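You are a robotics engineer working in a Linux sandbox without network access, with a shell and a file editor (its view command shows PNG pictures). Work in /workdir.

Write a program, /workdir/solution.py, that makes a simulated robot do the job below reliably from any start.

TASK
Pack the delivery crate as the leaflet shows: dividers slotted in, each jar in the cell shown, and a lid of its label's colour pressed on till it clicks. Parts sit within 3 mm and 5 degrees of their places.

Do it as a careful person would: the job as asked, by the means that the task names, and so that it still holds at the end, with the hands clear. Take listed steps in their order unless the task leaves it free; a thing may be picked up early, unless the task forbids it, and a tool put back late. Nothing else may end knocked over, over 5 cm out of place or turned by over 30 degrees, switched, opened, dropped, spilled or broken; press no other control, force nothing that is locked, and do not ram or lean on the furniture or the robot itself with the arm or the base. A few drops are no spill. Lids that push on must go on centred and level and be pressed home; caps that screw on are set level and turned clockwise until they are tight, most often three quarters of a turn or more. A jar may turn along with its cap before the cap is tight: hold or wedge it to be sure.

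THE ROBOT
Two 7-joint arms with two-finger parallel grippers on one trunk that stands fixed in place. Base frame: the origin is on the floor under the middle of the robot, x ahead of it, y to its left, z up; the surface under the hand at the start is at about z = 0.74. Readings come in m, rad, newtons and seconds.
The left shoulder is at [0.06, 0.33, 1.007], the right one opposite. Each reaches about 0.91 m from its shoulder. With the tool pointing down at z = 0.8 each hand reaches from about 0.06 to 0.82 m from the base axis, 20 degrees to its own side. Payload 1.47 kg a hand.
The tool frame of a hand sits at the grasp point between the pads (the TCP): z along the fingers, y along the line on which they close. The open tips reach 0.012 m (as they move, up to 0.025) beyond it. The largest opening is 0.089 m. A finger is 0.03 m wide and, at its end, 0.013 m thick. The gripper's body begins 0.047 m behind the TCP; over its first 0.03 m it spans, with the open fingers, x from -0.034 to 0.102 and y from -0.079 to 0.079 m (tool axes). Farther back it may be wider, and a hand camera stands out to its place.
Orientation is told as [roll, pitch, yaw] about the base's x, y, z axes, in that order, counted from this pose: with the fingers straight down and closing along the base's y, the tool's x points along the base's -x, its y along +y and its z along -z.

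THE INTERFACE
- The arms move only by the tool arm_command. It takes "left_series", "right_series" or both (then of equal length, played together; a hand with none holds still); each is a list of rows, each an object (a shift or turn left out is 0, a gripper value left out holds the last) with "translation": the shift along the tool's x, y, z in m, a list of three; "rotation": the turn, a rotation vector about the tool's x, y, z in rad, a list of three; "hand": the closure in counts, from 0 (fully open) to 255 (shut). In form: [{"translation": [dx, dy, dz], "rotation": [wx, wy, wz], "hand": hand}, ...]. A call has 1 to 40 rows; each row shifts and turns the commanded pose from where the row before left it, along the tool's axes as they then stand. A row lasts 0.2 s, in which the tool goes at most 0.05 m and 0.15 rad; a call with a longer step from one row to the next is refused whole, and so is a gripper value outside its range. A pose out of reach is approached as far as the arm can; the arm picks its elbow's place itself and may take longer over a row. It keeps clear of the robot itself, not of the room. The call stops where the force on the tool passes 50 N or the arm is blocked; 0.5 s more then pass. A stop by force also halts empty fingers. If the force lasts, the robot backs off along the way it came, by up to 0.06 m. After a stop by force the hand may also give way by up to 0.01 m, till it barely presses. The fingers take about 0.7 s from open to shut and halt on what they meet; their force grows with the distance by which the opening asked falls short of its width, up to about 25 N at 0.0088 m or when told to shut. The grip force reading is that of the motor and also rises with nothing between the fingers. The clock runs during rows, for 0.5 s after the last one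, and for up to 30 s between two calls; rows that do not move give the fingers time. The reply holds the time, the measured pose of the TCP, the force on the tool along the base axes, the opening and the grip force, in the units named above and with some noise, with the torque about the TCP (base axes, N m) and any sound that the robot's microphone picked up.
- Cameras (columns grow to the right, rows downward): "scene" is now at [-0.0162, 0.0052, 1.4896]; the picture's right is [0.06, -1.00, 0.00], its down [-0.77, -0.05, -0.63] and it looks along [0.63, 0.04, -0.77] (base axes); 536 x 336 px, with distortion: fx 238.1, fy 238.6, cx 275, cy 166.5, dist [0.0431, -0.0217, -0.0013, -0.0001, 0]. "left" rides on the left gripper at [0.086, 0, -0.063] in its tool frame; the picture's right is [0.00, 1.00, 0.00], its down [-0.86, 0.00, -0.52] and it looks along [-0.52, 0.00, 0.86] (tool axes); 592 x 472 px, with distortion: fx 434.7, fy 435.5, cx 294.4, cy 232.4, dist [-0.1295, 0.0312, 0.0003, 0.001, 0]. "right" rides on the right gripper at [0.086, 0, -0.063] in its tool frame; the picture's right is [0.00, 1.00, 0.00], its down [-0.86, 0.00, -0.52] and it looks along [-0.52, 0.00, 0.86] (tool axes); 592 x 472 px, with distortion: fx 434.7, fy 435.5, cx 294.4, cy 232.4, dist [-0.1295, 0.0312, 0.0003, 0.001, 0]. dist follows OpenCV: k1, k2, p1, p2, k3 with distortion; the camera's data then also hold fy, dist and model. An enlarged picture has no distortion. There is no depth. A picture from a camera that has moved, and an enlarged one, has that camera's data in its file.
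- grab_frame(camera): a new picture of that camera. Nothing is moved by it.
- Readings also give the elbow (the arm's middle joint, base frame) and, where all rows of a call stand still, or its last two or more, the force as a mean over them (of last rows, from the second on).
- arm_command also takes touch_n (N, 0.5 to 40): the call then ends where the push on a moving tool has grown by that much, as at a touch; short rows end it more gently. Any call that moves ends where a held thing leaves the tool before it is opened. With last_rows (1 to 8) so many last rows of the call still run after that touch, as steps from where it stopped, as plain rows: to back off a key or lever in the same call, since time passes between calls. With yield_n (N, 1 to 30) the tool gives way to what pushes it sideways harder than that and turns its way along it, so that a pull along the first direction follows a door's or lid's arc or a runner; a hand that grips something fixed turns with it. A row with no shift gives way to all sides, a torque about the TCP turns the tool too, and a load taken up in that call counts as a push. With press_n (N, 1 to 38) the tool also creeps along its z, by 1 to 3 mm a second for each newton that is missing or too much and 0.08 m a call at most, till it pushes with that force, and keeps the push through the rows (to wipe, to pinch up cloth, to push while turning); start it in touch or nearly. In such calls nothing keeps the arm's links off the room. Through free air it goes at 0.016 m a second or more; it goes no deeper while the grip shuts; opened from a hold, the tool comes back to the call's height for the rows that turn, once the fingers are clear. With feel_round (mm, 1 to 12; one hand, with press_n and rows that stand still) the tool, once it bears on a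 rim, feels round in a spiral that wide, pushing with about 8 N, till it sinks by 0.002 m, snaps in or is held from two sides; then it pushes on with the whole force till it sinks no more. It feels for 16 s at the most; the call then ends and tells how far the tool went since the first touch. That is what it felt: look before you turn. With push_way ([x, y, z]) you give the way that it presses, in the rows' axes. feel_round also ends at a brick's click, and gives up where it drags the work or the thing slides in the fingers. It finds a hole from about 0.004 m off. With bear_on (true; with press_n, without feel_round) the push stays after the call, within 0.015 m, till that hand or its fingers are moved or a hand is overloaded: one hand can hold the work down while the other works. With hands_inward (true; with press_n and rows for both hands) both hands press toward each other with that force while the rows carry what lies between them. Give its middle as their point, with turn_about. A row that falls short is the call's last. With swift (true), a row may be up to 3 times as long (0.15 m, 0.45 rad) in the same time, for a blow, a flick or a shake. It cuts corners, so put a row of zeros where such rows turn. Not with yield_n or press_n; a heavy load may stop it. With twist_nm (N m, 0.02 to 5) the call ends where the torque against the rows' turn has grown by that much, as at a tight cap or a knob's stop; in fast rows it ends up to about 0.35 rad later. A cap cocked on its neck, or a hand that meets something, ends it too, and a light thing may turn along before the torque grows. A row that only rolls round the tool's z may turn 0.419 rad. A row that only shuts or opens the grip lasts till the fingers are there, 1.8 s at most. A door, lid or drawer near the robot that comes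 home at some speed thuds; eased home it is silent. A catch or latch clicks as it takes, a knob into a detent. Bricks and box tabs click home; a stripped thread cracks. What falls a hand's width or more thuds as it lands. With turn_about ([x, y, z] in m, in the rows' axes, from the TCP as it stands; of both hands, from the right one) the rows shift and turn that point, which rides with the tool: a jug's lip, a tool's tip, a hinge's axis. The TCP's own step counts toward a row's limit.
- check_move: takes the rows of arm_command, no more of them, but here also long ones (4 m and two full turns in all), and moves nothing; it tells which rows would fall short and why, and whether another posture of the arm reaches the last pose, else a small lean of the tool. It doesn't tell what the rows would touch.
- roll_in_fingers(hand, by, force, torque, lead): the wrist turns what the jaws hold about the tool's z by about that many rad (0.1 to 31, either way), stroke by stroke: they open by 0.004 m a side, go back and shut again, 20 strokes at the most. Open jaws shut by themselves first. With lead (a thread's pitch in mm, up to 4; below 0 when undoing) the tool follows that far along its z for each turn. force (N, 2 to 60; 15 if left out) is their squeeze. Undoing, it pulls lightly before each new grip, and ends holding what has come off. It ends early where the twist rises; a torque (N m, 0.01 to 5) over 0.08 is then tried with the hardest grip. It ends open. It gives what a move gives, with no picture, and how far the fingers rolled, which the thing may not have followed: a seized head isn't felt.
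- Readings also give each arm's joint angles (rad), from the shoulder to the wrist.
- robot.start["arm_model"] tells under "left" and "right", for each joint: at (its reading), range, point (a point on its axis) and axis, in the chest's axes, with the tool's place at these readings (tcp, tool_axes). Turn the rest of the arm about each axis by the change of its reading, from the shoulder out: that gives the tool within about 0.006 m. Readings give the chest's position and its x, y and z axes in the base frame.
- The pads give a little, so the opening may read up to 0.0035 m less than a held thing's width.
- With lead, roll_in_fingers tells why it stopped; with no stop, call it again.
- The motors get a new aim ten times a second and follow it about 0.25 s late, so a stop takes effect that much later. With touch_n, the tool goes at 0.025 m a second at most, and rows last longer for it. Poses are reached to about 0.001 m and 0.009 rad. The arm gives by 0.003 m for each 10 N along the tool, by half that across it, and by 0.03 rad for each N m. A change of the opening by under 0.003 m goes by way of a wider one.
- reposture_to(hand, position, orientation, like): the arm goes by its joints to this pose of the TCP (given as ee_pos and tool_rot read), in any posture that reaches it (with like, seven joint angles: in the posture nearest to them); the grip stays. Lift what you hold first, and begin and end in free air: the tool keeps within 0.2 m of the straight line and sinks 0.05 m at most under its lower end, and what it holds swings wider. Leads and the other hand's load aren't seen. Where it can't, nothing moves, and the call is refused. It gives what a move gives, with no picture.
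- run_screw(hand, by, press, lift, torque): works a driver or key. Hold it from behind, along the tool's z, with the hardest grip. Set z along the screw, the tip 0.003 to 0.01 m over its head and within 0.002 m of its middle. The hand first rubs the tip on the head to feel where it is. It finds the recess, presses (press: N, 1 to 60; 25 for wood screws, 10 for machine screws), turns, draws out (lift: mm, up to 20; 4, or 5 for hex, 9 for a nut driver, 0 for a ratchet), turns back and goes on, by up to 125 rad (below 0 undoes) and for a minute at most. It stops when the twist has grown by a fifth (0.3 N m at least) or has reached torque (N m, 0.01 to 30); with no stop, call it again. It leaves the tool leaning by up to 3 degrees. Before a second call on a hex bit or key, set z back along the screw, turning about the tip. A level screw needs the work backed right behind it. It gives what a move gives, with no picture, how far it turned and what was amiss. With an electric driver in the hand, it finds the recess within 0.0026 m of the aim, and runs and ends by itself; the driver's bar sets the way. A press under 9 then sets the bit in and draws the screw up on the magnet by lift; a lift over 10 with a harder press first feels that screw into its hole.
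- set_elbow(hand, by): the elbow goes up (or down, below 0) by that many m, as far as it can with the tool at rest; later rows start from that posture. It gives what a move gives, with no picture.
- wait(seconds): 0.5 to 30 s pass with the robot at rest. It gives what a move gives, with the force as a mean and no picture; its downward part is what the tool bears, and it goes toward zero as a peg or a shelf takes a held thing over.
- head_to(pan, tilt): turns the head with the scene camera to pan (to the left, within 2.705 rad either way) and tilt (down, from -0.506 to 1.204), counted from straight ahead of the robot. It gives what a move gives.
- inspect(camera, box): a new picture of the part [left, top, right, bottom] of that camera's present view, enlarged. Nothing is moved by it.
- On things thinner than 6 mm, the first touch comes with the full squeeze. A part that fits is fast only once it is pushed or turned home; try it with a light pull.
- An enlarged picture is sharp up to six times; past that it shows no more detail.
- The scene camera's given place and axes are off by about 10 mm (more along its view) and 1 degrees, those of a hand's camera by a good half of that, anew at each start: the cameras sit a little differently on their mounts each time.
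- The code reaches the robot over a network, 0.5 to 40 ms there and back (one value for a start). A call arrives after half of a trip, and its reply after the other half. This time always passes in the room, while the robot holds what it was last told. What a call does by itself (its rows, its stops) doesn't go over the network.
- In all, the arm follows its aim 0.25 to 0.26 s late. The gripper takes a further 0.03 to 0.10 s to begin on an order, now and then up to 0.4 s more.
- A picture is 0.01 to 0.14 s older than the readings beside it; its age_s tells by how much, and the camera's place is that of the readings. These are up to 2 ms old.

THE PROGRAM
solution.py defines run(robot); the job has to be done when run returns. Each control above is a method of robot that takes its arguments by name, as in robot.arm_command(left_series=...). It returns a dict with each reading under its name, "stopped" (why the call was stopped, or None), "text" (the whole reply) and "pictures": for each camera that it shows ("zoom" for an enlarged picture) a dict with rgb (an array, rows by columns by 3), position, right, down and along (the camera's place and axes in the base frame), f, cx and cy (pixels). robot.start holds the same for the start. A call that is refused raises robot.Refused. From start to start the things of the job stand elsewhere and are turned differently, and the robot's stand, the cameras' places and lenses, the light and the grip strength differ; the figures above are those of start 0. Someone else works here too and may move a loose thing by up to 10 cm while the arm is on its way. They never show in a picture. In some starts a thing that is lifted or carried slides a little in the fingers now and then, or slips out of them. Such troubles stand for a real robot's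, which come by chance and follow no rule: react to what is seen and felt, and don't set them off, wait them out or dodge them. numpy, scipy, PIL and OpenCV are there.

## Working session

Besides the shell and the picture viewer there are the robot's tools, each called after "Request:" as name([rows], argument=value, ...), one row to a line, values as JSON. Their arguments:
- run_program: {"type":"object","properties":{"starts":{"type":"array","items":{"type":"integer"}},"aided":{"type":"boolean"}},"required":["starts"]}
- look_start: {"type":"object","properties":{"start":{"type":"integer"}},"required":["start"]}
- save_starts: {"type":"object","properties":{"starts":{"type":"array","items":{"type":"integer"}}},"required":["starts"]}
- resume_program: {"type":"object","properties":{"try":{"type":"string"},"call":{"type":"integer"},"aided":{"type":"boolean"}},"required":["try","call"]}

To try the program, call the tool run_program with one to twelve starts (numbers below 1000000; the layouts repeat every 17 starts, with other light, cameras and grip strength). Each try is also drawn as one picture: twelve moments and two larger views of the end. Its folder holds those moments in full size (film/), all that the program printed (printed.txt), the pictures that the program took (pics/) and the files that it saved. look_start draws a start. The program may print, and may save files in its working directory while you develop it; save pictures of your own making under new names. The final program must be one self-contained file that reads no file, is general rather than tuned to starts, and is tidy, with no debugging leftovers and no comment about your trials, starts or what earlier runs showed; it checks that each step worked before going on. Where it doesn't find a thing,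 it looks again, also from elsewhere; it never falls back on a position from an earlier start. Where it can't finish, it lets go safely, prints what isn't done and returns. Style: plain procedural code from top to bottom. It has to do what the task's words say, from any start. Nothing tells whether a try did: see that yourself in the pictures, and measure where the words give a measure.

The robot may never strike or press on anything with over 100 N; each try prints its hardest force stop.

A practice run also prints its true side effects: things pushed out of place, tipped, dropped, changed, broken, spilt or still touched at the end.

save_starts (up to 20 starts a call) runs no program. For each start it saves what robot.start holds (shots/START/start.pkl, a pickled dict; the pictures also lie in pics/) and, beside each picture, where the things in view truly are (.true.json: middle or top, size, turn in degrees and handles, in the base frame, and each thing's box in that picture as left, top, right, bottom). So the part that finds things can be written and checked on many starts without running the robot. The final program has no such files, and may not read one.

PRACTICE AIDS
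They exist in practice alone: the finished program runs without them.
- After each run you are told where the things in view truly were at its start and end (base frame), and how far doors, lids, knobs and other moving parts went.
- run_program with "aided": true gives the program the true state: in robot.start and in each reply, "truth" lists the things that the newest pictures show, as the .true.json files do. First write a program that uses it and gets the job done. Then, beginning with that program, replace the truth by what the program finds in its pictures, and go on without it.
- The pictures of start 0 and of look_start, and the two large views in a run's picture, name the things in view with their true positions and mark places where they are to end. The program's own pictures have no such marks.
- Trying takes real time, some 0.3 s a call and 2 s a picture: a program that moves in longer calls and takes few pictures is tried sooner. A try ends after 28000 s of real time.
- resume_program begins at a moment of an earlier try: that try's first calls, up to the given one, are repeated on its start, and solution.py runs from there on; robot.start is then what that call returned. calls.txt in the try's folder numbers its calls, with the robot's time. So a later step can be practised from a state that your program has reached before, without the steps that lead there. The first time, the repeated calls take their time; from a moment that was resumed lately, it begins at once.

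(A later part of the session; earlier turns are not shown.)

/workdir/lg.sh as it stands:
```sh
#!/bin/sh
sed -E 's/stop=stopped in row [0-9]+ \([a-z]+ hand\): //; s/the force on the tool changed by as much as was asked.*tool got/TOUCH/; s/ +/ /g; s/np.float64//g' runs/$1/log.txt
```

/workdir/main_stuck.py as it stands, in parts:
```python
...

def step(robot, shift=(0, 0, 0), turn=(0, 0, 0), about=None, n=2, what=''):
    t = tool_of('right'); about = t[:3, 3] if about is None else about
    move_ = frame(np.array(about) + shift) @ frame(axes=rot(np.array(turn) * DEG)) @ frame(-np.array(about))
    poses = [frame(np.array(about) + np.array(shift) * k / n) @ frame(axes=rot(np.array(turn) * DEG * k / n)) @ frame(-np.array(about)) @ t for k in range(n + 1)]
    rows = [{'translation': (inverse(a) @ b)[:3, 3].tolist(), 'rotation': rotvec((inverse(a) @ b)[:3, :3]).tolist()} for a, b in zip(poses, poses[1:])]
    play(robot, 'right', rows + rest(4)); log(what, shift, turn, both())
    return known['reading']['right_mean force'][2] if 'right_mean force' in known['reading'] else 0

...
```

```bash
cd /workdir; for s in 14 48 65 82; do echo "== $s"; ./lg.sh 018_start$s | grep -E "#[0-9]+ (lift|back|pin|pull|wait|roll|unroll|up|test|SLIP|\(0)" | sed -E 's/stop=None //g; s/\(0, 0, 0\)//g; s/w=.* \| L/| L/; s/(L F=\[[^]]*\]).*/\1/; s/^ *[0-9.]+ //' | cut -c1-150 | head -24; done
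```

```text
== 14
#58 lift (0, 0, 0.003)  R [ 646.52 -448.77 770.11] F=[-0.62, 0.33, -2.17] T=[-0.05, 0.02, -0.01] | L F=[0.05, 0.1, 0.1]
#59 lift (0, 0, 0.003)  R [ 646.22 -448.77 773.11] F=[-0.39, 0.6, -2.94] T=[-0.25, 0.0, -0.08] | L F=[-0.05, 0.11, -0.01]
#60 lift (0, 0, 0.003)  R [ 646.72 -449.47 775.91] F=[-0.05, 0.42, -3.27] T=[-0.35, -0.07, -0.01] | L F=[-0.08, 0.1, 0.17]
#61 lift (0, 0, 0.003)  R [ 646.92 -449.17 780.11] F=[0.16, 0.13, -3.3] T=[-0.39, -0.12, 0.02] | L F=[-0.3, -0.19, 0.16]
#64 back (0, 0, (-0.011133167238736918))  R [ 646.11 -449.15 769.54] F=[-0.11, -0.19, -1.91] T=[-0.07, 0.09, 0.03] | L F=[-0.25, -0.14, 0.06]
#64 pin [ 534.72 -389.19 775.29 126.58 -68.12 61.15] 51.566201561774086 0.6360964186093478
#69 pinned R [ 646.01 -449.55 769.14] F=[0.24, -0.61, -2.83] T=[-0.08, 0.0, -0.03] | L F=[-2.08, 3.22, 4.76]
#70 pull (0, 0, 0.002)  R [ 646.11 -449.85 770.04] F=[1.23, -0.76, -5.85] T=[-0.08, -0.1, 0.0] | L F=[-1.92, 2.8, 5.18]
#71 pull (0, 0, 0.002)  R [ 646.11 -450.05 772.44] F=[0.7, -0.7, -6.28] T=[-0.06, -0.05, -0.01] | L F=[-1.37, 2.75, 5.98]
#72 pull (0, 0, 0.002)  R [ 646.21 -449.95 773.44] F=[1.12, -2.28, -6.66] T=[-0.08, -0.12, 0.06] | L F=[-1.83, 3.1, 6.73]
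#73 pull (0, 0, 0.002)  R [ 646.21 -449.85 775.34] F=[0.49, -1.02, -7.35] T=[-0.07, -0.07, 0.03] | L F=[-1.9, 3.27, 7.45]
#74 pull (0, 0, 0.002)  R [ 646.31 -450.05 777.94] F=[0.95, -2.37, -8.08] T=[-0.08, -0.1, 0.11] | L F=[-2.74, 4.66, 8.97]
#75 pull (0, 0, 0.002)  R [ 646.01 -450.05 779.74] F=[1.1, -2.4, -8.68] T=[-0.08, -0.11, 0.06] | L F=[-2.54, 5.04, 9.93]
#76 pull (0, 0, 0.002)  R [ 645.91 -450.15 781.04] F=[1.39, -2.74, -9.01] T=[-0.13, -0.1, 0.13] | L F=[-3.25, 5.5, 10.61]
#77 pull (0, 0, 0.002)  R [ 645.61 -450.25 782.94] F=[2.05, -2.74, -9.2] T=[-0.12, -0.17, 0.09] | L F=[-3.69, 6.89, 11.55]
#78 pull (0, 0, 0.002)  R [ 645.71 -450.45 784.34] F=[1.36, -3.0, -9.91] T=[-0.1, -0.08, 0.15] | L F=[-3.4, 6.33, 12.15]
#79 pull (0, 0, 0.002)  R [ 645.71 -450.35 785.84] F=[1.07, -3.02, -10.41] T=[-0.1, -0.09, 0.11] | L F=[-3.9, 6.5, 13.17]
#80 pull (0, 0, 0.002)  R [ 645.51 -450.55 787.54] F=[1.01, -2.9, -10.82] T=[-0.13, -0.06, 0.13] | L F=[-3.83, 6.8, 13.83]
#81 pull (0, 0, 0.002)  R [ 645.41 -450.55 789.54] F=[1.13, -3.51, -11.34] T=[-0.07, -0.1, 0.14] | L F=[-4.16, 7.29, 14.89]
#84 wait R [ 645.51 -450.64 789.65] F=[1.28, -3.12, -10.96] T=[-0.1, -0.03, 0.18] | L F=[-4.22, 7.02, 14.88]
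#85 wait R [ 645.51 -450.64 789.75] F=[1.28, -3.11, -10.79] T=[-0.13, -0.03, 0.12] | L F=[-4.23, 6.91, 14.91]
#86 wait R [ 645.51 -450.64 789.85] F=[1.28, -3.09, -10.65] T=[-0.11, -0.02, 0.14] | L F=[-4.1, 6.84, 14.69]
#91 test (0, 0, (0.0003023649106980164))  R [ 646.09 -449.26 793.6 ] F=[0.22, 0.11, -2.25] T=[-0.21, 0.05, -0.07] | L F=[0.04, -0.14, 0.0]
== 48
#63 lift (0, 0, 0.003)  R [ 645.77 -447.59 770.74] F=[-0.47, 0.51, -2.46] T=[-0.16, 0.02, -0.01] | L F=[0.29, -0.13, 0.03]
#64 lift (0, 0, 0.003)  R [ 645.87 -448.19 773.14] F=[-0.04, 0.22, -3.0] T=[-0.32, -0.04, -0.03] | L F=[-0.16, -0.02, -0.05]
#65 lift (0, 0, 0.003)  R [ 645.97 -447.89 776.54] F=[-0.05, -0.11, -3.39] T=[-0.38, -0.07, 0.04] | L F=[0.0, -0.13, 0.0]
#66 lift (0, 0, 0.003)  R [ 646.07 -447.89 779.74] F=[-0.24, 0.24, -3.43] T=[-0.39, -0.07, 0.04] | L F=[0.03, -0.03, -0.04]
#69 back (0, 0, (-0.011039612587847025))  R [ 646.17 -447.75 768.78] F=[0.72, -0.69, -1.86] T=[-0.1, 0.06, 0.01] | L F=[-0.17, -0.01, 0.38]
#69 pin [ 535.19 -387.99 775.29 126.64 -68.05 61.17] 51.566201561774086 0.6353700455235336
#75 pinned R [ 646.07 -447.75 768.58] F=[0.25, -0.15, -0.22] T=[-0.05, 0.01, -0.04] | L F=[-1.91, 2.82, 4.23]
#76 pull (0, 0, 0.002)  R [ 645.87 -447.95 768.68] F=[1.96, -0.9, -5.0] T=[-0.01, -0.03, -0.01] | L F=[-2.15, 2.93, 4.65]
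#77 (0.004, 0, 0)  R [ 648.17 -447.15 768.88] F=[-4.1, 0.96, -3.65] T=[-0.05, 0.03, 0.12] | L F=[2.15, -1.19, 3.81]
#79 (0.004, 0, 0)  R [ 646.07 -448.25 769.68] F=[1.93, -1.71, -5.54] T=[-0.04, 0.02, -0.05] | L F=[-2.1, 2.7, 4.98]
#80 pull (0, 0, 0.002)  R [ 646.37 -447.95 770.78] F=[1.93, -1.88, -6.36] T=[-0.04, -0.11, -0.02] | L F=[-2.27, 2.99, 6.07]
#81 (0.004, 0, 0)  R [ 648.87 -446.65 769.98] F=[-3.29, 0.73, -5.7] T=[-0.09, 0.03, 0.19] | L F=[2.1, 0.91, 4.9]
#83 (0.004, 0, 0)  R [ 646.47 -448.45 771.18] F=[1.39, -1.88, -5.61] T=[-0.01, -0.04, -0.03] | L F=[-0.85, 1.64, 5.81]
#84 pull (0, 0, 0.002)  R [ 646.07 -448.65 772.38] F=[2.5, -2.5, -6.37] T=[0.0, -0.08, -0.01] | L F=[-1.58, 2.72, 6.59]
#85 (0.004, 0, 0)  R [ 648.87 -446.55 771.08] F=[-2.69, -0.66, -5.38] T=[-0.06, 0.08, 0.19] | L F=[2.01, 0.68, 5.19]
#87 (0.004, 0, 0)  R [ 646.37 -448.55 772.78] F=[1.48, -2.14, -5.96] T=[-0.02, 0.04, -0.02] | L F=[-1.25, 2.04, 6.62]
#88 pull (0, 0, 0.002)  R [ 646.37 -448.25 774.58] F=[1.71, -2.27, -6.85] T=[-0.05, -0.07, -0.01] | L F=[-1.61, 3.0, 7.32]
#89 (0.004, 0, 0)  R [ 648.77 -446.65 773.58] F=[-2.73, -0.41, -6.41] T=[-0.07, 0.02, 0.26] | L F=[1.47, 1.15, 6.17]
#91 (0.004, 0, 0)  R [ 646.17 -448.65 775.28] F=[1.21, -2.11, -6.6] T=[-0.01, -0.03, 0.04] | L F=[-1.3, 2.09, 7.3]
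#92 pull (0, 0, 0.002)  R [ 646.47 -448.35 777.08] F=[1.15, -2.53, -7.56] T=[-0.04, -0.07, 0.07] | L F=[-1.64, 3.48, 8.45]
#93 (0.004, 0, 0)  R [ 648.87 -446.85 775.38] F=[-2.86, -0.75, -6.77] T=[-0.08, 0.07, 0.25] | L F=[2.06, 1.14, 7.25]
#95 (0.004, 0, 0)  R [ 646.07 -448.75 776.98] F=[0.88, -2.17, -6.89] T=[-0.04, 0.0, -0.01] | L F=[-1.53, 2.12, 7.95]
#96 pull (0, 0, 0.002)  R [ 646.27 -448.55 777.58] F=[1.31, -2.79, -7.66] T=[-0.06, -0.12, 0.05] | L F=[-1.29, 2.54, 8.31]
#97 (0.004, 0, 0)  R [ 648.77 -446.95 777.18] F=[-3.11, -0.58, -7.67] T=[-0.04, -0.02, 0.21] | L F=[1.89, 1.12, 8.06]
== 65
#55 lift (0, 0, 0.003)  R [ 645.31 -448.05 771.18] F=[-0.48, 0.39, -2.19] T=[-0.08, 0.06, 0.01] | L F=[-0.04, 0.01, -0.01]
#56 lift (0, 0, 0.003)  R [ 645.61 -448.35 773.58] F=[0.32, -0.48, -2.88] T=[-0.25, 0.02, 0.0] | L F=[-0.25, 0.4, -0.19]
#57 lift (0, 0, 0.003)  R [ 645.51 -448.85 776.58] F=[-0.01, 0.32, -3.37] T=[-0.37, -0.08, 0.01] | L F=[-0.23, 0.09, 0.0]
#58 lift (0, 0, 0.003)  R [ 645.61 -449.25 781.58] F=[-0.1, 0.21, -3.43] T=[-0.46, -0.13, 0.01] | L F=[-0.14, 0.22, -0.07]
#61 back (0, 0, (-0.012918527899351107))  R [ 645.52 -448.76 768.9 ] F=[0.31, -0.25, -2.08] T=[0.15, 0.06, 0.0] | L F=[-0.03, 0.06, -0.26]
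#62 roll  (-3, 0, 0) R [ 645.82 -447.76 771.6 ] F=[0.38, -2.37, 0.88] T=[0.68, -0.01, 0.07] | L F=[0.02, 0.02, 0.32]
#63 roll  (-3, 0, 0) R [ 645.72 -446.56 774.3 ] F=[0.59, -2.96, 1.92] T=[0.92, 0.03, 0.04] | L F=[0.17, 0.02, -0.06]
#64 roll  (-3, 0, 0) R [ 646.42 -445.26 774.9 ] F=[-0.72, -3.08, 3.48] T=[1.29, 0.15, 0.04] | L F=[-0.04, -0.16, 0.12]
#65 roll  (-3, 0, 0) R [ 646.22 -443.96 777.3 ] F=[0.33, -3.2, 3.26] T=[1.2, 0.03, 0.02] | L F=[0.04, -0.28, 0.07]
#66 roll  (-3, 0, 0) R [ 646.52 -442.56 779.2 ] F=[0.71, -4.11, 3.6] T=[1.23, 0.06, 0.04] | L F=[-0.01, 0.01, -0.31]
#67 SLIP lid [ 646.13 -438.8 757.47 -17.13 -0.11 0.04] the held thing left the tool; the commanded pose is now the measured one F=[0.35, 1.66, 0.36] T
== 82
#69 lift (0, 0, 0.003)  R [ 645.72 -447.46 771.32] F=[-0.32, 0.14, -2.11] T=[-0.08, 0.03, -0.01] | L F=[-0.36, -0.18, -0.11]
#70 lift (0, 0, 0.003)  R [ 646.02 -447.76 774.62] F=[0.09, -0.04, -2.7] T=[-0.31, -0.02, -0.04] | L F=[0.04, 0.32, 0.12]
#71 lift (0, 0, 0.003)  R [ 645.82 -448.06 777.82] F=[0.31, -0.14, -3.42] T=[-0.41, -0.11, 0.0] | L F=[-0.15, 0.02, -0.36]
#72 SLIP lid [ 644.83 -447.52 757.36 0.1 -0.29 0.13] F=[-0.02, 0.37, 0.35] T=[0.01, 0.0, -0.01] w=0.2 g=22 
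```

```bash
cd /workdir && ls && wc -l src/* && cat build.sh
```

```text
__pycache__
build.sh
chk.py
dev.py
ds.py
ds2.py
ds3.py
ed.py
ev.py
ev2.py
kin.py
lg.sh
lib0.py
lo.py
main.py
main_div1.py
main_drop.py
main_lid.py
main_old2.py
main_stuck.py
main_x.py
mk.sh
mont.py
off.py
pics
runs
sh2.py
shots
show.py
solution.py
src
start0
t1.py
t10.py
t11.py
t12.py
t13.py
t14.py
t15.py
t16.py
t17.py
t18.py
t19.py
t2.py
t20.py
t21.py
t22.py
t23.py
t24.py
t25.py
t26.py
t27.py
t28.py
t29.py
t3.py
t30.py
t31.py
t32.py
t33.py
t34.py
t35.py
t36.py
t37.py
t38.py
t39.py
t4.py
t40.py
t41.py
t42.py
t43.py
t44.py
t45.py
t46.py
t5.py
t6.py
t7.py
t8.py
t9.py
tmp
tx.sh
   143 src/10_base.py
   133 src/20_pictures.py
   138 src/30_fit.py
   132 src/35_shapes.py
   206 src/40_find.py
   288 src/45_plan.py
   173 src/50_motion.py
   146 src/60_track.py
   105 src/62_stray.py
   143 src/65_survey.py
   187 src/70_take.py
   119 src/75_put.py
   131 src/80_run.py
  2044 total
#!/bin/sh
# ./build.sh [extra main]  = dev build;  ./build.sh final = without the dev lines
cd /workdir
if [ "$1" = final ]; then cat src/*.py | grep -v '#dev$' > solution.py; else cat src/*.py dev.py $1 > solution.py; fi
python3 -m py_compile solution.py
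```

```bash
cd /workdir && cat src/10_base.py src/20_pictures.py src/30_fit.py src/35_shapes.py
```

```text
"""Pack the delivery crate as its leaflet shows: dividers, then row by row the jars and their lids."""
import functools
import itertools

import cv2
import numpy as np
from scipy import ndimage, optimize, spatial
from scipy.spatial.transform import Rotation

# Sizes in metres. Every part has its origin in the middle of its foot, x along its length and z up.
TABLE = 0.74
TRAY_L, TRAY_W, TRAY_H, TRAY_FLOOR = 0.33, 0.27, 0.014, 0.004
CRATE_L, CRATE_W, CRATE_H, CRATE_FLOOR = 0.292, 0.152, 0.038, 0.008
WALL, LINER, LINER_H, SLOT, PITCH = 0.005, 0.004, 0.036, 0.0076, 0.070
LONG, SHORT, THICK, HIGH, NOTCH = 0.280, 0.140, 0.006, 0.042, 0.0215
RACK_FLOOR, RACK_PITCH, RAIL_ASIDE, RAIL_H = 0.006, 0.036, 0.045, 0.014
JAR_R, JAR_H, BAND_LOW, BAND_HIGH, RIM_R, RIM_Z = 0.026, 0.078, 0.0305, 0.0605, 0.0226, 0.0762
LID_R, LID_H, LID_SEAT = 0.0275, 0.014, 0.067
LEAFLET_W, LEAFLET_H, LEAFLET_LEAN = 0.42, 0.297, 0.51
PLAN_ASIDE, PLAN_UP, PLAN_PITCH = 0.101, 0.042, 0.032

RISE = 0.11  # at this height over the table a thing is clear of the tops of all others
ROOM = 0.008  # a hand that keeps this far from other things is well clear of them
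ON_TABLE = [0.003, 0.003, 1e-5, 1e-5, 1e-5, 0.02]  # how freely a fit may shift and turn a thing that stands on the table
WIDE_OPEN = 0.089
MEETING = (0.52, 0.0, 0.95)  # where the hands pass a part to each other
CAMERA_AT, CAMERA_TIP = np.array([0.0862, 0.0, -0.063]), 0.5431  # a hand camera's place in its tool frame
ELBOW_UP = [-0.67, -0.59, 0.0, 2.34, 0.0, 1.4, -2.24]  # a parked arm's joints, far from their limits

COLOURS = ("red", "yellow", "green", "blue")
DIVIDERS = ("long divider", "short divider")
SIDE = {"left": 1.0, "right": -1.0}
SHOULDER = {hand: np.array([0.06, side * 0.33, 1.007]) for hand, side in SIDE.items()}
OTHER = {"left": "right", "right": "left"}
DOWN = np.diag([-1.0, 1.0, -1.0])
UP = np.array([0.0, 0.0, 1.0])
DEG = np.pi / 180

# What the program knows: the last readings, the cameras' mounting errors and the things' poses.
known = {}


class Trouble(Exception):
    """A step did not work out."""


class Stuck(Trouble):
    """An arm could not follow its rows."""


# ---------------------------------------------------------------- poses

def rot(vector):
    return cv2.Rodrigues(np.asarray(vector, float))[0]


def rotvec(matrix):
    return Rotation.from_matrix(matrix).as_rotvec()


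def frame(place=(0, 0, 0), axes=np.eye(3)):
    pose = np.eye(4)
    pose[:3, :3], pose[:3, 3] = axes, place
    return pose


def flat(x, y, z, yaw=0.0):
    return frame((x, y, z), rot(UP * yaw))


def nudge(six):
    return frame(six[:3], rot(six[3:6]))


def shifted(pose, by):
    return frame(by) @ pose


def apply(pose, points):
    return np.asarray(points, float) @ pose[:3, :3].T + pose[:3, 3]


def inverse(pose):
    return np.linalg.inv(pose)


def yaw_of(pose):
    return np.arctan2(pose[1, 0], pose[0, 0])


def tilt_of(pose):
    return np.arccos(np.clip(pose[2, 2], -1, 1))


def wrap(angle, period=2 * np.pi):
    return (angle + period / 2) % period - period / 2


def heading(angle):
    return np.array([np.cos(angle), np.sin(angle), 0.0])


def unit(vectors):
    return vectors / np.maximum(np.linalg.norm(vectors, axis=-1, keepdims=True), 1e-12)


def upright(pose):
    return flat(*pose[:3, 3], yaw_of(pose))


def level_grid(low, high, cell, z):
    """The points of a level grid between two corners, by row and column."""
    return np.stack(np.meshgrid(np.arange(low[0], high[0], cell), np.arange(low[1], high[1], cell), [z]), -1)[:, :, 0]


def apart(a, b):
    """The level distance between two poses."""
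    return np.linalg.norm(a[:2, 3] - b[:2, 3])


def count_near(pose, others):
    return sum(apart(pose, other) < 0.03 for other in others)


def box(pose, low, high):
    """A box between two corners given in a pose's axes, as its middle's pose and half sizes."""
    low, high = np.array(low, float), np.array(high, float)
    return pose @ frame((low + high) / 2), np.abs(high - low) / 2


def beam(a, b, half):
    """A square box from one point to another."""
    along = unit(b - a)
    aside = unit(np.cross(along, (0.01, 0.02, 1)))
    return frame((a + b) / 2, np.c_[along, aside, np.cross(along, aside)]), np.array([np.linalg.norm(b - a) / 2 + half, half, half])


def points_in(boxes, step):
    """Points that fill the boxes to their corners."""
    grids = [np.meshgrid(*[np.linspace(-h, h, int(2 * h / step) + 2) for h in half]) for _, half in boxes]
    return np.vstack([apply(pose, np.reshape(grid, (3, -1)).T) for (pose, _), grid in zip(boxes, grids)])


# ---------------------------------------------------------------- pictures

def make_view(picture, camera, reading):
    """A picture with its camera's data and the hands' poses at that moment."""
    u, _, vt = np.linalg.svd(np.array([picture["right"], picture["down"], picture["along"]]).T)
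    view = {"camera": camera, "pose": frame(picture["position"], u @ vt),
            "rgb": cv2.GaussianBlur((picture["rgb"].astype(np.float32) / 255) ** 2, (0, 0), 0.7),
            "focal": np.array([picture["f"], picture.get("fy", picture["f"])]),
            "centre": np.array([picture["cx"], picture["cy"]]),
            "dist": np.array(picture.get("dist", np.zeros(5)), float),
            "tools": {hand: tool_in(reading, hand) for hand in SIDE},
            "widths": {hand: reading[hand + "_width"] for hand in SIDE},
            "elbows": {hand: np.array(reading[hand + "_elbow"]) for hand in SIDE}}
    if camera in SIDE:
        # A hand camera's data are finer than the tool's readings, and tell those readings' offset.
        tool = view["pose"] @ inverse(frame(CAMERA_AT, rot((0, -CAMERA_TIP, 0)) @ rot(UP * np.pi / 2)))
        read = view["tools"][camera]
        known["offset"][camera] += 0.3 * np.r_[tool[:3, 3] - read[:3, 3], rotvec(tool[:3, :3] @ read[:3, :3].T)]
        view["tools"][camera] = tool
    return view


def tool_in(reading, hand):
    offset = known["offset"][hand]
    axes = rot(offset[3:]) @ Rotation.from_euler("xyz", reading[hand + "_tool_rot"]).as_matrix() @ DOWN
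    return frame(reading[hand + "_ee_pos"] + offset[:3], axes)


def eye_of(view, mount=None):
    """The camera's pose, with its mounting error taken out."""
    return view["pose"] @ nudge(known["mount"][view["camera"]] if mount is None else mount)


def project(view, points, eye=None):
    q = apply(inverse(eye_of(view) if eye is None else eye), points)
    depth = np.maximum(q[..., 2], 1e-4)
    x, y = q[..., 0] / depth, q[..., 1] / depth
    k1, k2, p1, p2, _ = view["dist"]
    r = np.minimum(x * x + y * y, 2.0)
    gain = 1 + k1 * r + k2 * r * r
    bent = np.stack([x * gain + 2 * p1 * x * y + p2 * (r + 2 * x * x),
                     y * gain + 2 * p2 * x * y + p1 * (r + 2 * y * y)], -1)
    return bent * view["focal"] + view["centre"]


def on_level(view, pixels, z):
    """Where the pixels' rays meet the level z."""
    lens = np.array([[view["focal"][0], 0, view["centre"][0]], [0, view["focal"][1], view["centre"][1]], [0, 0, 1]])
    plain = cv2.undistortPoints(np.asarray(pixels, float).reshape(-1, 1, 2), lens, view["dist"]).reshape(-1, 2)
    eye = eye_of(view)
    rays = np.c_[plain, np.ones(len(plain))] @ eye[:3, :3].T
    return eye[:3, 3] + rays * ((z - eye[2, 3]) / np.minimum(rays[:, 2], -1e-3))[:, None]


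def in_picture(view, pixels, margin=3):
    rows, columns = view["rgb"].shape[:2]
    return ((pixels > margin) & (pixels < np.array([columns, rows]) - 1 - margin)).all(-1)


def sample(image, pixels):
    """The image's values at pixels given as an array of any shape."""
    spots = [pixels[..., 1], pixels[..., 0]]
    if image.ndim == 2:
        return ndimage.map_coordinates(image, spots, order=1, mode="nearest")
    return np.stack([sample(image[..., k], pixels) for k in range(image.shape[2])], -1)


def hidden(points, eye, boxes):
    """Which points lie behind one of the boxes, seen from the eye's place."""
    behind = np.zeros(len(points), bool)
    for pose, half in boxes:
        start = apply(inverse(pose), points)
        way = apply(inverse(pose), eye) - start
        way[np.abs(way) < 1e-9] = 1e-9
        a, b = (-half - start) / way, (half - start) / way
        behind |= np.maximum(np.minimum(a, b).max(1), 0) < np.minimum(np.maximum(a, b).min(1), 1)
    return behind


def finger_reach(width):
    """How far the finger tips stand beyond the TCP at an opening."""
    return np.interp(width, [0, 0.025, 0.05, 0.07, 0.089], [0.025, 0.025, 0.0225, 0.0185, 0.012])


def hand_boxes(tool, width, grow=0.0, shut=None):
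    """Body, camera, wrist, plug, fingers and knuckles of a hand, with the room that they sweep in shutting to a width."""
    shut = width if shut is None else shut
    tip, g = finger_reach(shut), np.full(3, grow)
    parts = [((-0.038, -0.079, -0.15), (0.038, 0.079, -0.047)), ((0.03, -0.045, -0.11), (0.105, 0.045, -0.047)),
             ((-0.055, -0.055, -0.29), (0.055, 0.055, -0.15)), ((-0.062, -0.03, -0.16), (-0.03, 0.03, -0.1))]
    for s in (-1, 1):
        parts.append(((-0.015, s * shut / 2, tip - 0.04), (0.015, s * (width / 2 + 0.013), tip)))
        parts.append(((-0.018, s * shut / 2, -0.06), (0.018, s * (width / 2 + 0.034), tip - 0.04)))
    return [box(tool, np.minimum(a, b) - g, np.maximum(a, b) + g) for a, b in parts]


def hands_in(view):
    """The boxes of the hands and arms that may cover something in a view."""
    boxes = []
    for hand in SIDE:
        tool, elbow = view["tools"][hand], view["elbows"][hand]
        parts = hand_boxes(tool, view["widths"][hand], 0.0015)
        arm = [beam(SHOULDER[hand], elbow, 0.07), beam(elbow, apply(tool, (0, 0, -0.27)), 0.06)]
        boxes += parts[4:] if hand == view["camera"] else parts + arm
    return boxes


def channel(view, name):
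    """An image in which the named kind of thing stands out. Its brightness is linear where edges must be exact."""
    if name not in view:
        light = view["rgb"].sum(-1) + 0.01
        r, g, b = np.moveaxis(np.sqrt(view["rgb"]), -1, 0)
        if name == "light":
            image = cv2.GaussianBlur(light, (0, 0), 3)
        elif name == "wood":
            image = 0.5 * light
        elif name == "any":
            image = view["rgb"] * np.array([0.8, 1.0, 1.4], np.float32)
        elif name == "glass":
            levels = np.log(view["rgb"] + 0.006)
            image = 0.15 * levels.mean(-1) - 0.3 * levels.std(-1)
        elif name == "board":
            image = np.clip(np.minimum(r - g - 1.1 * (g - b), 3.5 * (g - b) - (r - g)) / (r + g + b + 0.08) * 14, 0, 1)
        elif name.endswith(" tint"):
            image = {"red": r - g - 0.8 * np.abs(g - b), "yellow": np.minimum(g, r) - b - 0.5 * (r - g).clip(0),
                     "green": g - np.maximum(r, b), "blue": b - np.maximum(r, g)}[name.split()[0]] / (r + g + b + 0.08)
        else:
            image = {"red": 1.12 * r - g - 0.8 * np.abs(g - b), "yellow": 1.12 * np.minimum(g, r) - b - 0.5 * (r - g).clip(0),
                     "green": 1.12 * g - np.maximum(r, b), "blue": 1.12 * b - np.maximum(r, g)}[name] / np.sqrt(np.median(light))
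        view[name] = image
    return view[name]


# ---------------------------------------------------------------- fitting shapes to the edges in pictures
# A shape gives, for an eye's place in its own axes, the edge points that it shows, their
# tangents and the way into the face that they bound.

def line(a, b, inward, step=0.004, trim=0.001):
    a, b = np.array(a, float), np.array(b, float)
    length = np.linalg.norm(b - a)
    count = max(1, int(length / step))
    along = trim + (np.arange(count) + 0.5) / count * (length - 2 * trim)
    return np.c_[a + np.outer(along, unit(b - a)), np.tile(unit(b - a), (count, 1)), np.tile(inward, (count, 1))]


def edge_points(view, shape, pose, eye, blockers):
    """The shape's edge points that the view shows, with their pixels and inward normals."""
    edges = shape(apply(inverse(pose), eye[:3, 3]))
    points = apply(pose, edges[:, :3])
    pixels = project(view, points, eye)
    keep = in_picture(view, pixels)
    keep[keep] = ~hidden(points[keep], eye[:3, 3], hands_in(view) + list(blockers))
    edges, pixels = edges[keep], pixels[keep]
    along = project(view, apply(pose, edges[:, :3] + 1e-4 * edges[:, 3:6]), eye) - pixels
    inward = project(view, apply(pose, edges[:, :3] + 1e-4 * edges[:, 6:9]), eye) - pixels
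    normals = unit(along)[:, ::-1] * [1, -1]
    normals *= np.where((normals * inward).sum(1) < 0, -1, 1)[:, None]
    return edges[:, :3], pixels, normals


def rise(image, pixels, normals, gap):
    """How much the image rises along the normals; of an image with several layers, how much it changes."""
    change = sample(image, pixels + gap * normals) - sample(image, pixels - gap * normals)
    return change if image.ndim == 2 else np.linalg.norm(change, axis=-1)


def full_rise(view, name, pixels):
    """The rise that makes a clear edge at these pixels."""
    return 0.15 * sample(channel(view, "light"), pixels) if name in ("wood", "any") else np.full(pixels.shape[:-1], 0.05)


def nearest_edges(view, name, pixels, normals, reach):
    """For each point, the offset along its normal to the best edge within reach, and how clear that edge is."""
    offsets = np.arange(-reach - 1, reach + 1.01, 0.5)
    spots = pixels[:, None] + offsets[:, None] * normals[:, None]
    across = normals[:, None, ::-1] * [1, -1]
    profile = sum(rise(channel(view, name), spots + k * across, normals[:, None], 0.7) for k in (-1, 0, 1)) / 3
    peak = (profile[:, 1:-1] >= profile[:, :-2]) & (profile[:, 1:-1] > profile[:, 2:])
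    merit = np.where(peak, profile[:, 1:-1], 0) * np.exp(-0.5 * (offsets[1:-1] / (0.7 * reach)) ** 2)
    best, rows = merit.argmax(1) + 1, np.arange(len(pixels))
    a, b, c = profile[rows, best - 1], profile[rows, best], profile[rows, best + 1]
    fine = np.clip(0.5 * (a - c) / np.minimum(a - 2 * b + c, -1e-9), -0.5, 0.5)
    clear = np.clip(3 * b / full_rise(view, name, pixels) - 0.2, 0, 1)
    return offsets[best] + 0.5 * fine, np.where(merit.max(1) > 0, clear, 0)


def fit(sights, spread, reaches=(4, 2, 1.5), start=None):
    """Finds the numbers that lay shapes on the pictures' edges.

    A sight is (view, channel name, shape, place, blockers); place(numbers) gives the shape's and
    the camera's pose. spread tells how far from zero each number may be expected. Returns the
    numbers and, for each sight, the share of its points that lie on an edge.
    """
    spread = np.array(spread, float)
    x = np.zeros(len(spread)) if start is None else np.array(start, float)
    for reach in reaches:
        found = []
        for view, name, shape, place, blockers in sights:
            points, pixels, normals = edge_points(view, shape, *place(x), blockers)
            offsets, clear = nearest_edges(view, name, pixels, normals, reach)
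            found.append((points, pixels + offsets[:, None] * normals, normals, clear))

        def misses(numbers):
            parts = []
            for (view, _, _, place, _), (points, goals, normals, _) in zip(sights, found):
                pose, eye = place(numbers)
                parts.append(((project(view, apply(pose, points), eye) - goals) * normals).sum(1))
            return np.concatenate(parts)

        strength = np.concatenate([entry[3] for entry in found])
        miss = misses(x)
        change = np.array([(misses(x + step) - miss) / 1e-3 for step in np.diag(spread * 1e-3)]).T
        move = np.zeros(len(x))
        for scale in np.geomspace(reach, max(0.4, reach / 4), 6):
            weight = strength / (1 + ((miss + change @ move) / scale) ** 2) / 2
            move = np.linalg.solve(change.T @ (change * weight[:, None]) + np.eye(len(x)),
                                   -change.T @ (weight * miss) - x / spread)
        x = x + move * spread
    good = (np.abs(misses(x)) < 1.0) & (strength > 0.1)
    ends = np.cumsum([len(entry[0]) for entry in found])[:-1]
    return x, [part.sum() / max(len(part), 12) for part in np.split(good, ends)]


def match_scores(views, name, shape, pose, candidates, blockers=(), gap=1.5):
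    """For poses near a given one, how much the shape's edges stand out in the views, from 0 to 1."""
    candidates, total, count = np.array(candidates), 0, 0
    for view in views:
        eye = eye_of(view)
        points, _, normals = edge_points(view, shape, pose, eye, blockers)
        every = len(points) // 120 + 1
        points, normals = points[::every], normals[::every]
        pixels = project(view, np.einsum("kij,nj->kni", candidates[:, :3, :3], points) + candidates[:, None, :3, 3], eye)
        clear = np.tanh(rise(channel(view, name), pixels, normals, gap) / full_rise(view, name, pixels) / 1.5)
        total, count = total + (clear * in_picture(view, pixels)).sum(1), count + len(points)
    return total / max(count, 12)


def best_match(views, name, shape, pose, candidates, blockers=(), gap=1.5):
    """Of a pose and others near it, the one whose edges stand out most in the views."""
    candidates = [pose] + list(candidates)
    return candidates[match_scores(views, name, shape, pose, candidates, blockers, gap).argmax()]


def around(pose, far, step, turns=(0,)):
    """Poses on a level grid around a pose."""
    grid = np.arange(-far, far + step / 2, step)
    turned = [pose @ flat(0, 0, 0, turn) for turn in turns]
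    return [shifted(one, (x, y, 0)) for one in turned for x in grid for y in grid]


def refit(views, name, shape, pose, spread, blockers=(), reaches=(4, 2, 1.5), about=None):
    """A thing's pose fitted to the views, and each view's share of edge points.

    The spread is meant in the thing's own axes, or in those of the pose given as about.
    """
    about = pose if about is None else about
    eyes, within = [eye_of(view) for view in views], inverse(about) @ pose
    x, shares = fit([(view, name, shape, lambda x, eye=eye: (about @ nudge(x) @ within, eye), blockers)
                     for view, eye in zip(views, eyes)], spread, reaches)
    return about @ nudge(x) @ within, shares


def follow(views, name, shape, pose, spread, blockers, candidates, gap, about=None):
    """Fits a thing where it was, or at one of the candidate poses if more of its edges show there."""
    stayed = refit(views, name, shape, pose, spread, blockers, (3, 2, 1.5), about)
    start = best_match(views, name, shape, pose, candidates, blockers, gap)
    moved = refit(views, name, shape, start, spread, blockers, (2.5 * gap, 1.5 * gap, 2, 1.5), about)
    if np.mean(moved[1]) > np.mean(stayed[1]) + 0.04: log('   moved', diff(moved[0], stayed[0]), np.array(moved[1]), np.array(stayed[1]))  #dev
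    return moved if np.mean(moved[1]) > np.mean(stayed[1]) + 0.04 else stayed


# ---------------------------------------------------------------- the parts' shapes

def crate_boxes(pose, shrink=0.0):
    """The four walls with their liners."""
    a, b, boxes = CRATE_L / 2 - shrink, CRATE_W / 2 - shrink, []
    deep, top = WALL + LINER - 2 * shrink, (LINER_H - shrink if shrink else CRATE_H)
    for s in (-1, 1):
        boxes += [box(pose, (-a, s * b, 0), (a, s * (b - deep), top)), box(pose, (s * a, -b, 0), (s * (a - deep), b, top))]
    return boxes


def crate_shape(eye):
    """The rim's outer edge, the liners' inner edge and the sides of the slots."""
    bevel = 0.00025
    a, b, rim = CRATE_L / 2 - bevel, CRATE_W / 2 - bevel, CRATE_H - bevel
    c, d = CRATE_L / 2 - WALL - LINER + bevel, CRATE_W / 2 - WALL - LINER + bevel
    top, gap, low = LINER_H - bevel, SLOT / 2 + bevel, CRATE_FLOOR + 0.006
    edges = []
    for s in (-1, 1):
        edges += [line((-a, s * b, rim), (a, s * b, rim), (0, -s, 0)), line((s * a, -b, rim), (s * a, b, rim), (-s, 0, 0), 0.003)]
        edges += [line((k * PITCH + gap, s * d, top), ((k + 1) * PITCH - gap, s * d, top), (0, s, 0)) for k in range(-2, 2)]
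        for t in (-1, 1):
            edges.append(line((s * c, t * gap, top), (s * c, t * d, top), (s, 0, 0), 0.003))
            if s * eye[0] < c - 0.03:
                edges.append(line((s * c, t * gap, low), (s * c, t * gap, top), (0, t, 0), 0.003))
            if s * eye[1] < d - 0.03:
                edges += [line((k * PITCH + t * gap, s * d, low), (k * PITCH + t * gap, s * d, top), (t, 0, 0), 0.003)
                          for k in (-1, 0, 1)]
    edges = np.vstack(edges)
    return edges[~hidden(edges[:, :3], eye, crate_boxes(np.eye(4), 0.0006))]


def tray_shape(eye):
    """The straight parts of the rim's outer edge, but for those whose outer wall shows."""
    a, b, corner, edges = TRAY_L / 2, TRAY_W / 2, 0.02, []
    for s in (-1, 1):
        if s * eye[1] < b + 0.2 * eye[2]:
            edges.append(line((-a, s * b, TRAY_H), (a, s * b, TRAY_H), (0, -s, 0), trim=corner))
        if s * eye[0] < a + 0.2 * eye[2]:
            edges.append(line((s * a, -b, TRAY_H), (s * a, b, TRAY_H), (-s, 0, 0), trim=corner))
    return np.vstack(edges)


def rack_boxes(pose):
    """The rack's plate and its two rails, from the pose of the long divider in it."""
    near, far = -0.015, 3 * RACK_PITCH + 0.015
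    rails = [box(pose, (s * RAIL_ASIDE - 0.005, near, 0), (s * RAIL_ASIDE + 0.005, far, RAIL_H)) for s in (-1, 1)]
    return rails + [box(pose, (-0.075, near, -RACK_FLOOR), (0.075, far, 0))]


def divider_pieces(length):
    """A divider as rectangles (x from, x to, z from, z to): the long one is notched from above, a short one from below."""
    notches, (low, high) = ((-PITCH, 0, PITCH), (0, HIGH - NOTCH)) if length == LONG else ((0,), (NOTCH, HIGH))
    cuts = [-length / 2] + [x + s * SLOT / 2 for x in notches for s in (-1, 1)] + [length / 2]
    return [(a, b, low, high) if k % 2 else (a, b, 0, HIGH) for k, (a, b) in enumerate(zip(cuts, cuts[1:]))]


def divider_boxes(length, pose, shrink=0.0):
    return [box(pose, (a + shrink, -THICK / 2 + shrink, low + shrink), (b - shrink, THICK / 2 - shrink, high - shrink))
            for a, b, low, high in divider_pieces(length)]


def divider_shape(length):
    pieces, bevel = divider_pieces(length), 0.0001
    side, edges = THICK / 2 - bevel, []
    for k, (a, b, low, high) in enumerate(pieces):
        for s in (-1, 1):
            edges += [line((a, s * side, z), (b, s * side, z), (0, -s, way), 0.003)
                      for z, way in ((low + bevel, 1), (high - bevel, -1))]
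        if k % 2 == 0:
            for x, way, near in ((a + bevel, 1, k - 1), (b - bevel, -1, k + 1)):
                bottom, top = (0, HIGH) if near in (-1, len(pieces)) else (HIGH - NOTCH, HIGH) if length == LONG else (0, NOTCH)
                edges += [line((x, s * side, bottom), (x, s * side, top), (way, -s, 0), 0.002) for s in (-1, 1)]
                edges += [line((x, -side, z), (x, side, z), (way, 0, up), 0.0011)
                          for z, up in ((bevel, 1), (HIGH - bevel, -1)) if bottom <= z <= top]
    edges, solid = np.vstack(edges), divider_boxes(length, np.eye(4), 0.0003)
    return lambda eye: edges[~hidden(edges[:, :3], eye, solid)]


def arc(radius, z, start, stop, inward_r, inward_z, count):
    angles = np.linspace(start, stop, count)
    out = np.stack([np.cos(angles), np.sin(angles), 0 * angles], 1)
    return np.c_[radius * out + z * UP, np.cross(UP, out), inward_r * out + inward_z * UP]


def flanks(radius, low, high, facing, half):
    return [line(radius * heading(facing + s * half) + low * UP, radius * heading(facing + s * half) + high * UP,
                 -heading(facing + s * half), 0.002) for s in (-1, 1)]


def lid_shape(eye):
    """The outline of a lid, from whichever side."""
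    facing, half = np.arctan2(eye[1], eye[0]), np.arccos(min(1, LID_R / max(np.hypot(eye[0], eye[1]), 1e-6)))
    bevel, way = 0.0004, 1 if eye[2] > LID_H / 2 else -1
    near, far = (LID_H / 2 + s * way * (LID_H / 2 - bevel) for s in (1, -1))
    edges = [arc(LID_R - bevel, near, facing + half, facing + 2 * np.pi - half, -1, -way, int(70 - 22 * half))]
    if half > 0.3:
        edges += [arc(LID_R - bevel, far, facing - half, facing + half, -1, way, int(22 * half))]
    return np.vstack(edges + (flanks(LID_R, 0.001, LID_H - 0.001, facing, half) if half > 1.0 else []))


def band_shape(eye):
    """The upper and lower edge of a jar's label."""
    facing, half = np.arctan2(eye[1], eye[0]), np.arccos(min(0.9, JAR_R / max(np.hypot(eye[0], eye[1]), 1e-6)))
    return np.vstack([arc(JAR_R, z, facing - 0.85 * half, facing + 0.85 * half, 0, way, 40) for z, way in ((BAND_LOW, 1), (BAND_HIGH, -1))])


def jar_shape(eye):
    """The edges of a jar's pale glass: at its label and on both sides of its rim."""
    label = band_shape(eye) * [1, 1, 1, 1, 1, 1, -1, -1, -1]
    return np.vstack([label] + [arc(RIM_R + s * 0.0011, RIM_Z, 0, 2 * np.pi, -s, 0, 48) for s in (-1, 1)])


def hollow_shape(_):
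    """The inner edge of a lid's skirt, which shows when the lid lies upside down."""
    return arc(LID_R - 0.0035, 0, 0, 2 * np.pi, 1, 0, 48)


def round_boxes(radius, high, pose):
    """A jar or lid as boxes that together come close to its round outline."""
    return [box(pose @ flat(0, 0, 0, k * np.pi / 4), (-radius, -0.414 * radius, 0), (radius, 0.414 * radius, high))
            for k in range(4)]


def leaflet_boxes(pose):
    return [box(pose, (-LEAFLET_W / 2, -0.006, 0), (LEAFLET_W / 2, 0, LEAFLET_H))]


# For the round parts: the shape of what is coloured on them, and the height of its middle.
ROUND = {"lid": {"shape": lid_shape, "seen": LID_H / 2}, "jar": {"shape": band_shape, "seen": (BAND_LOW + BAND_HIGH) / 2}}
```

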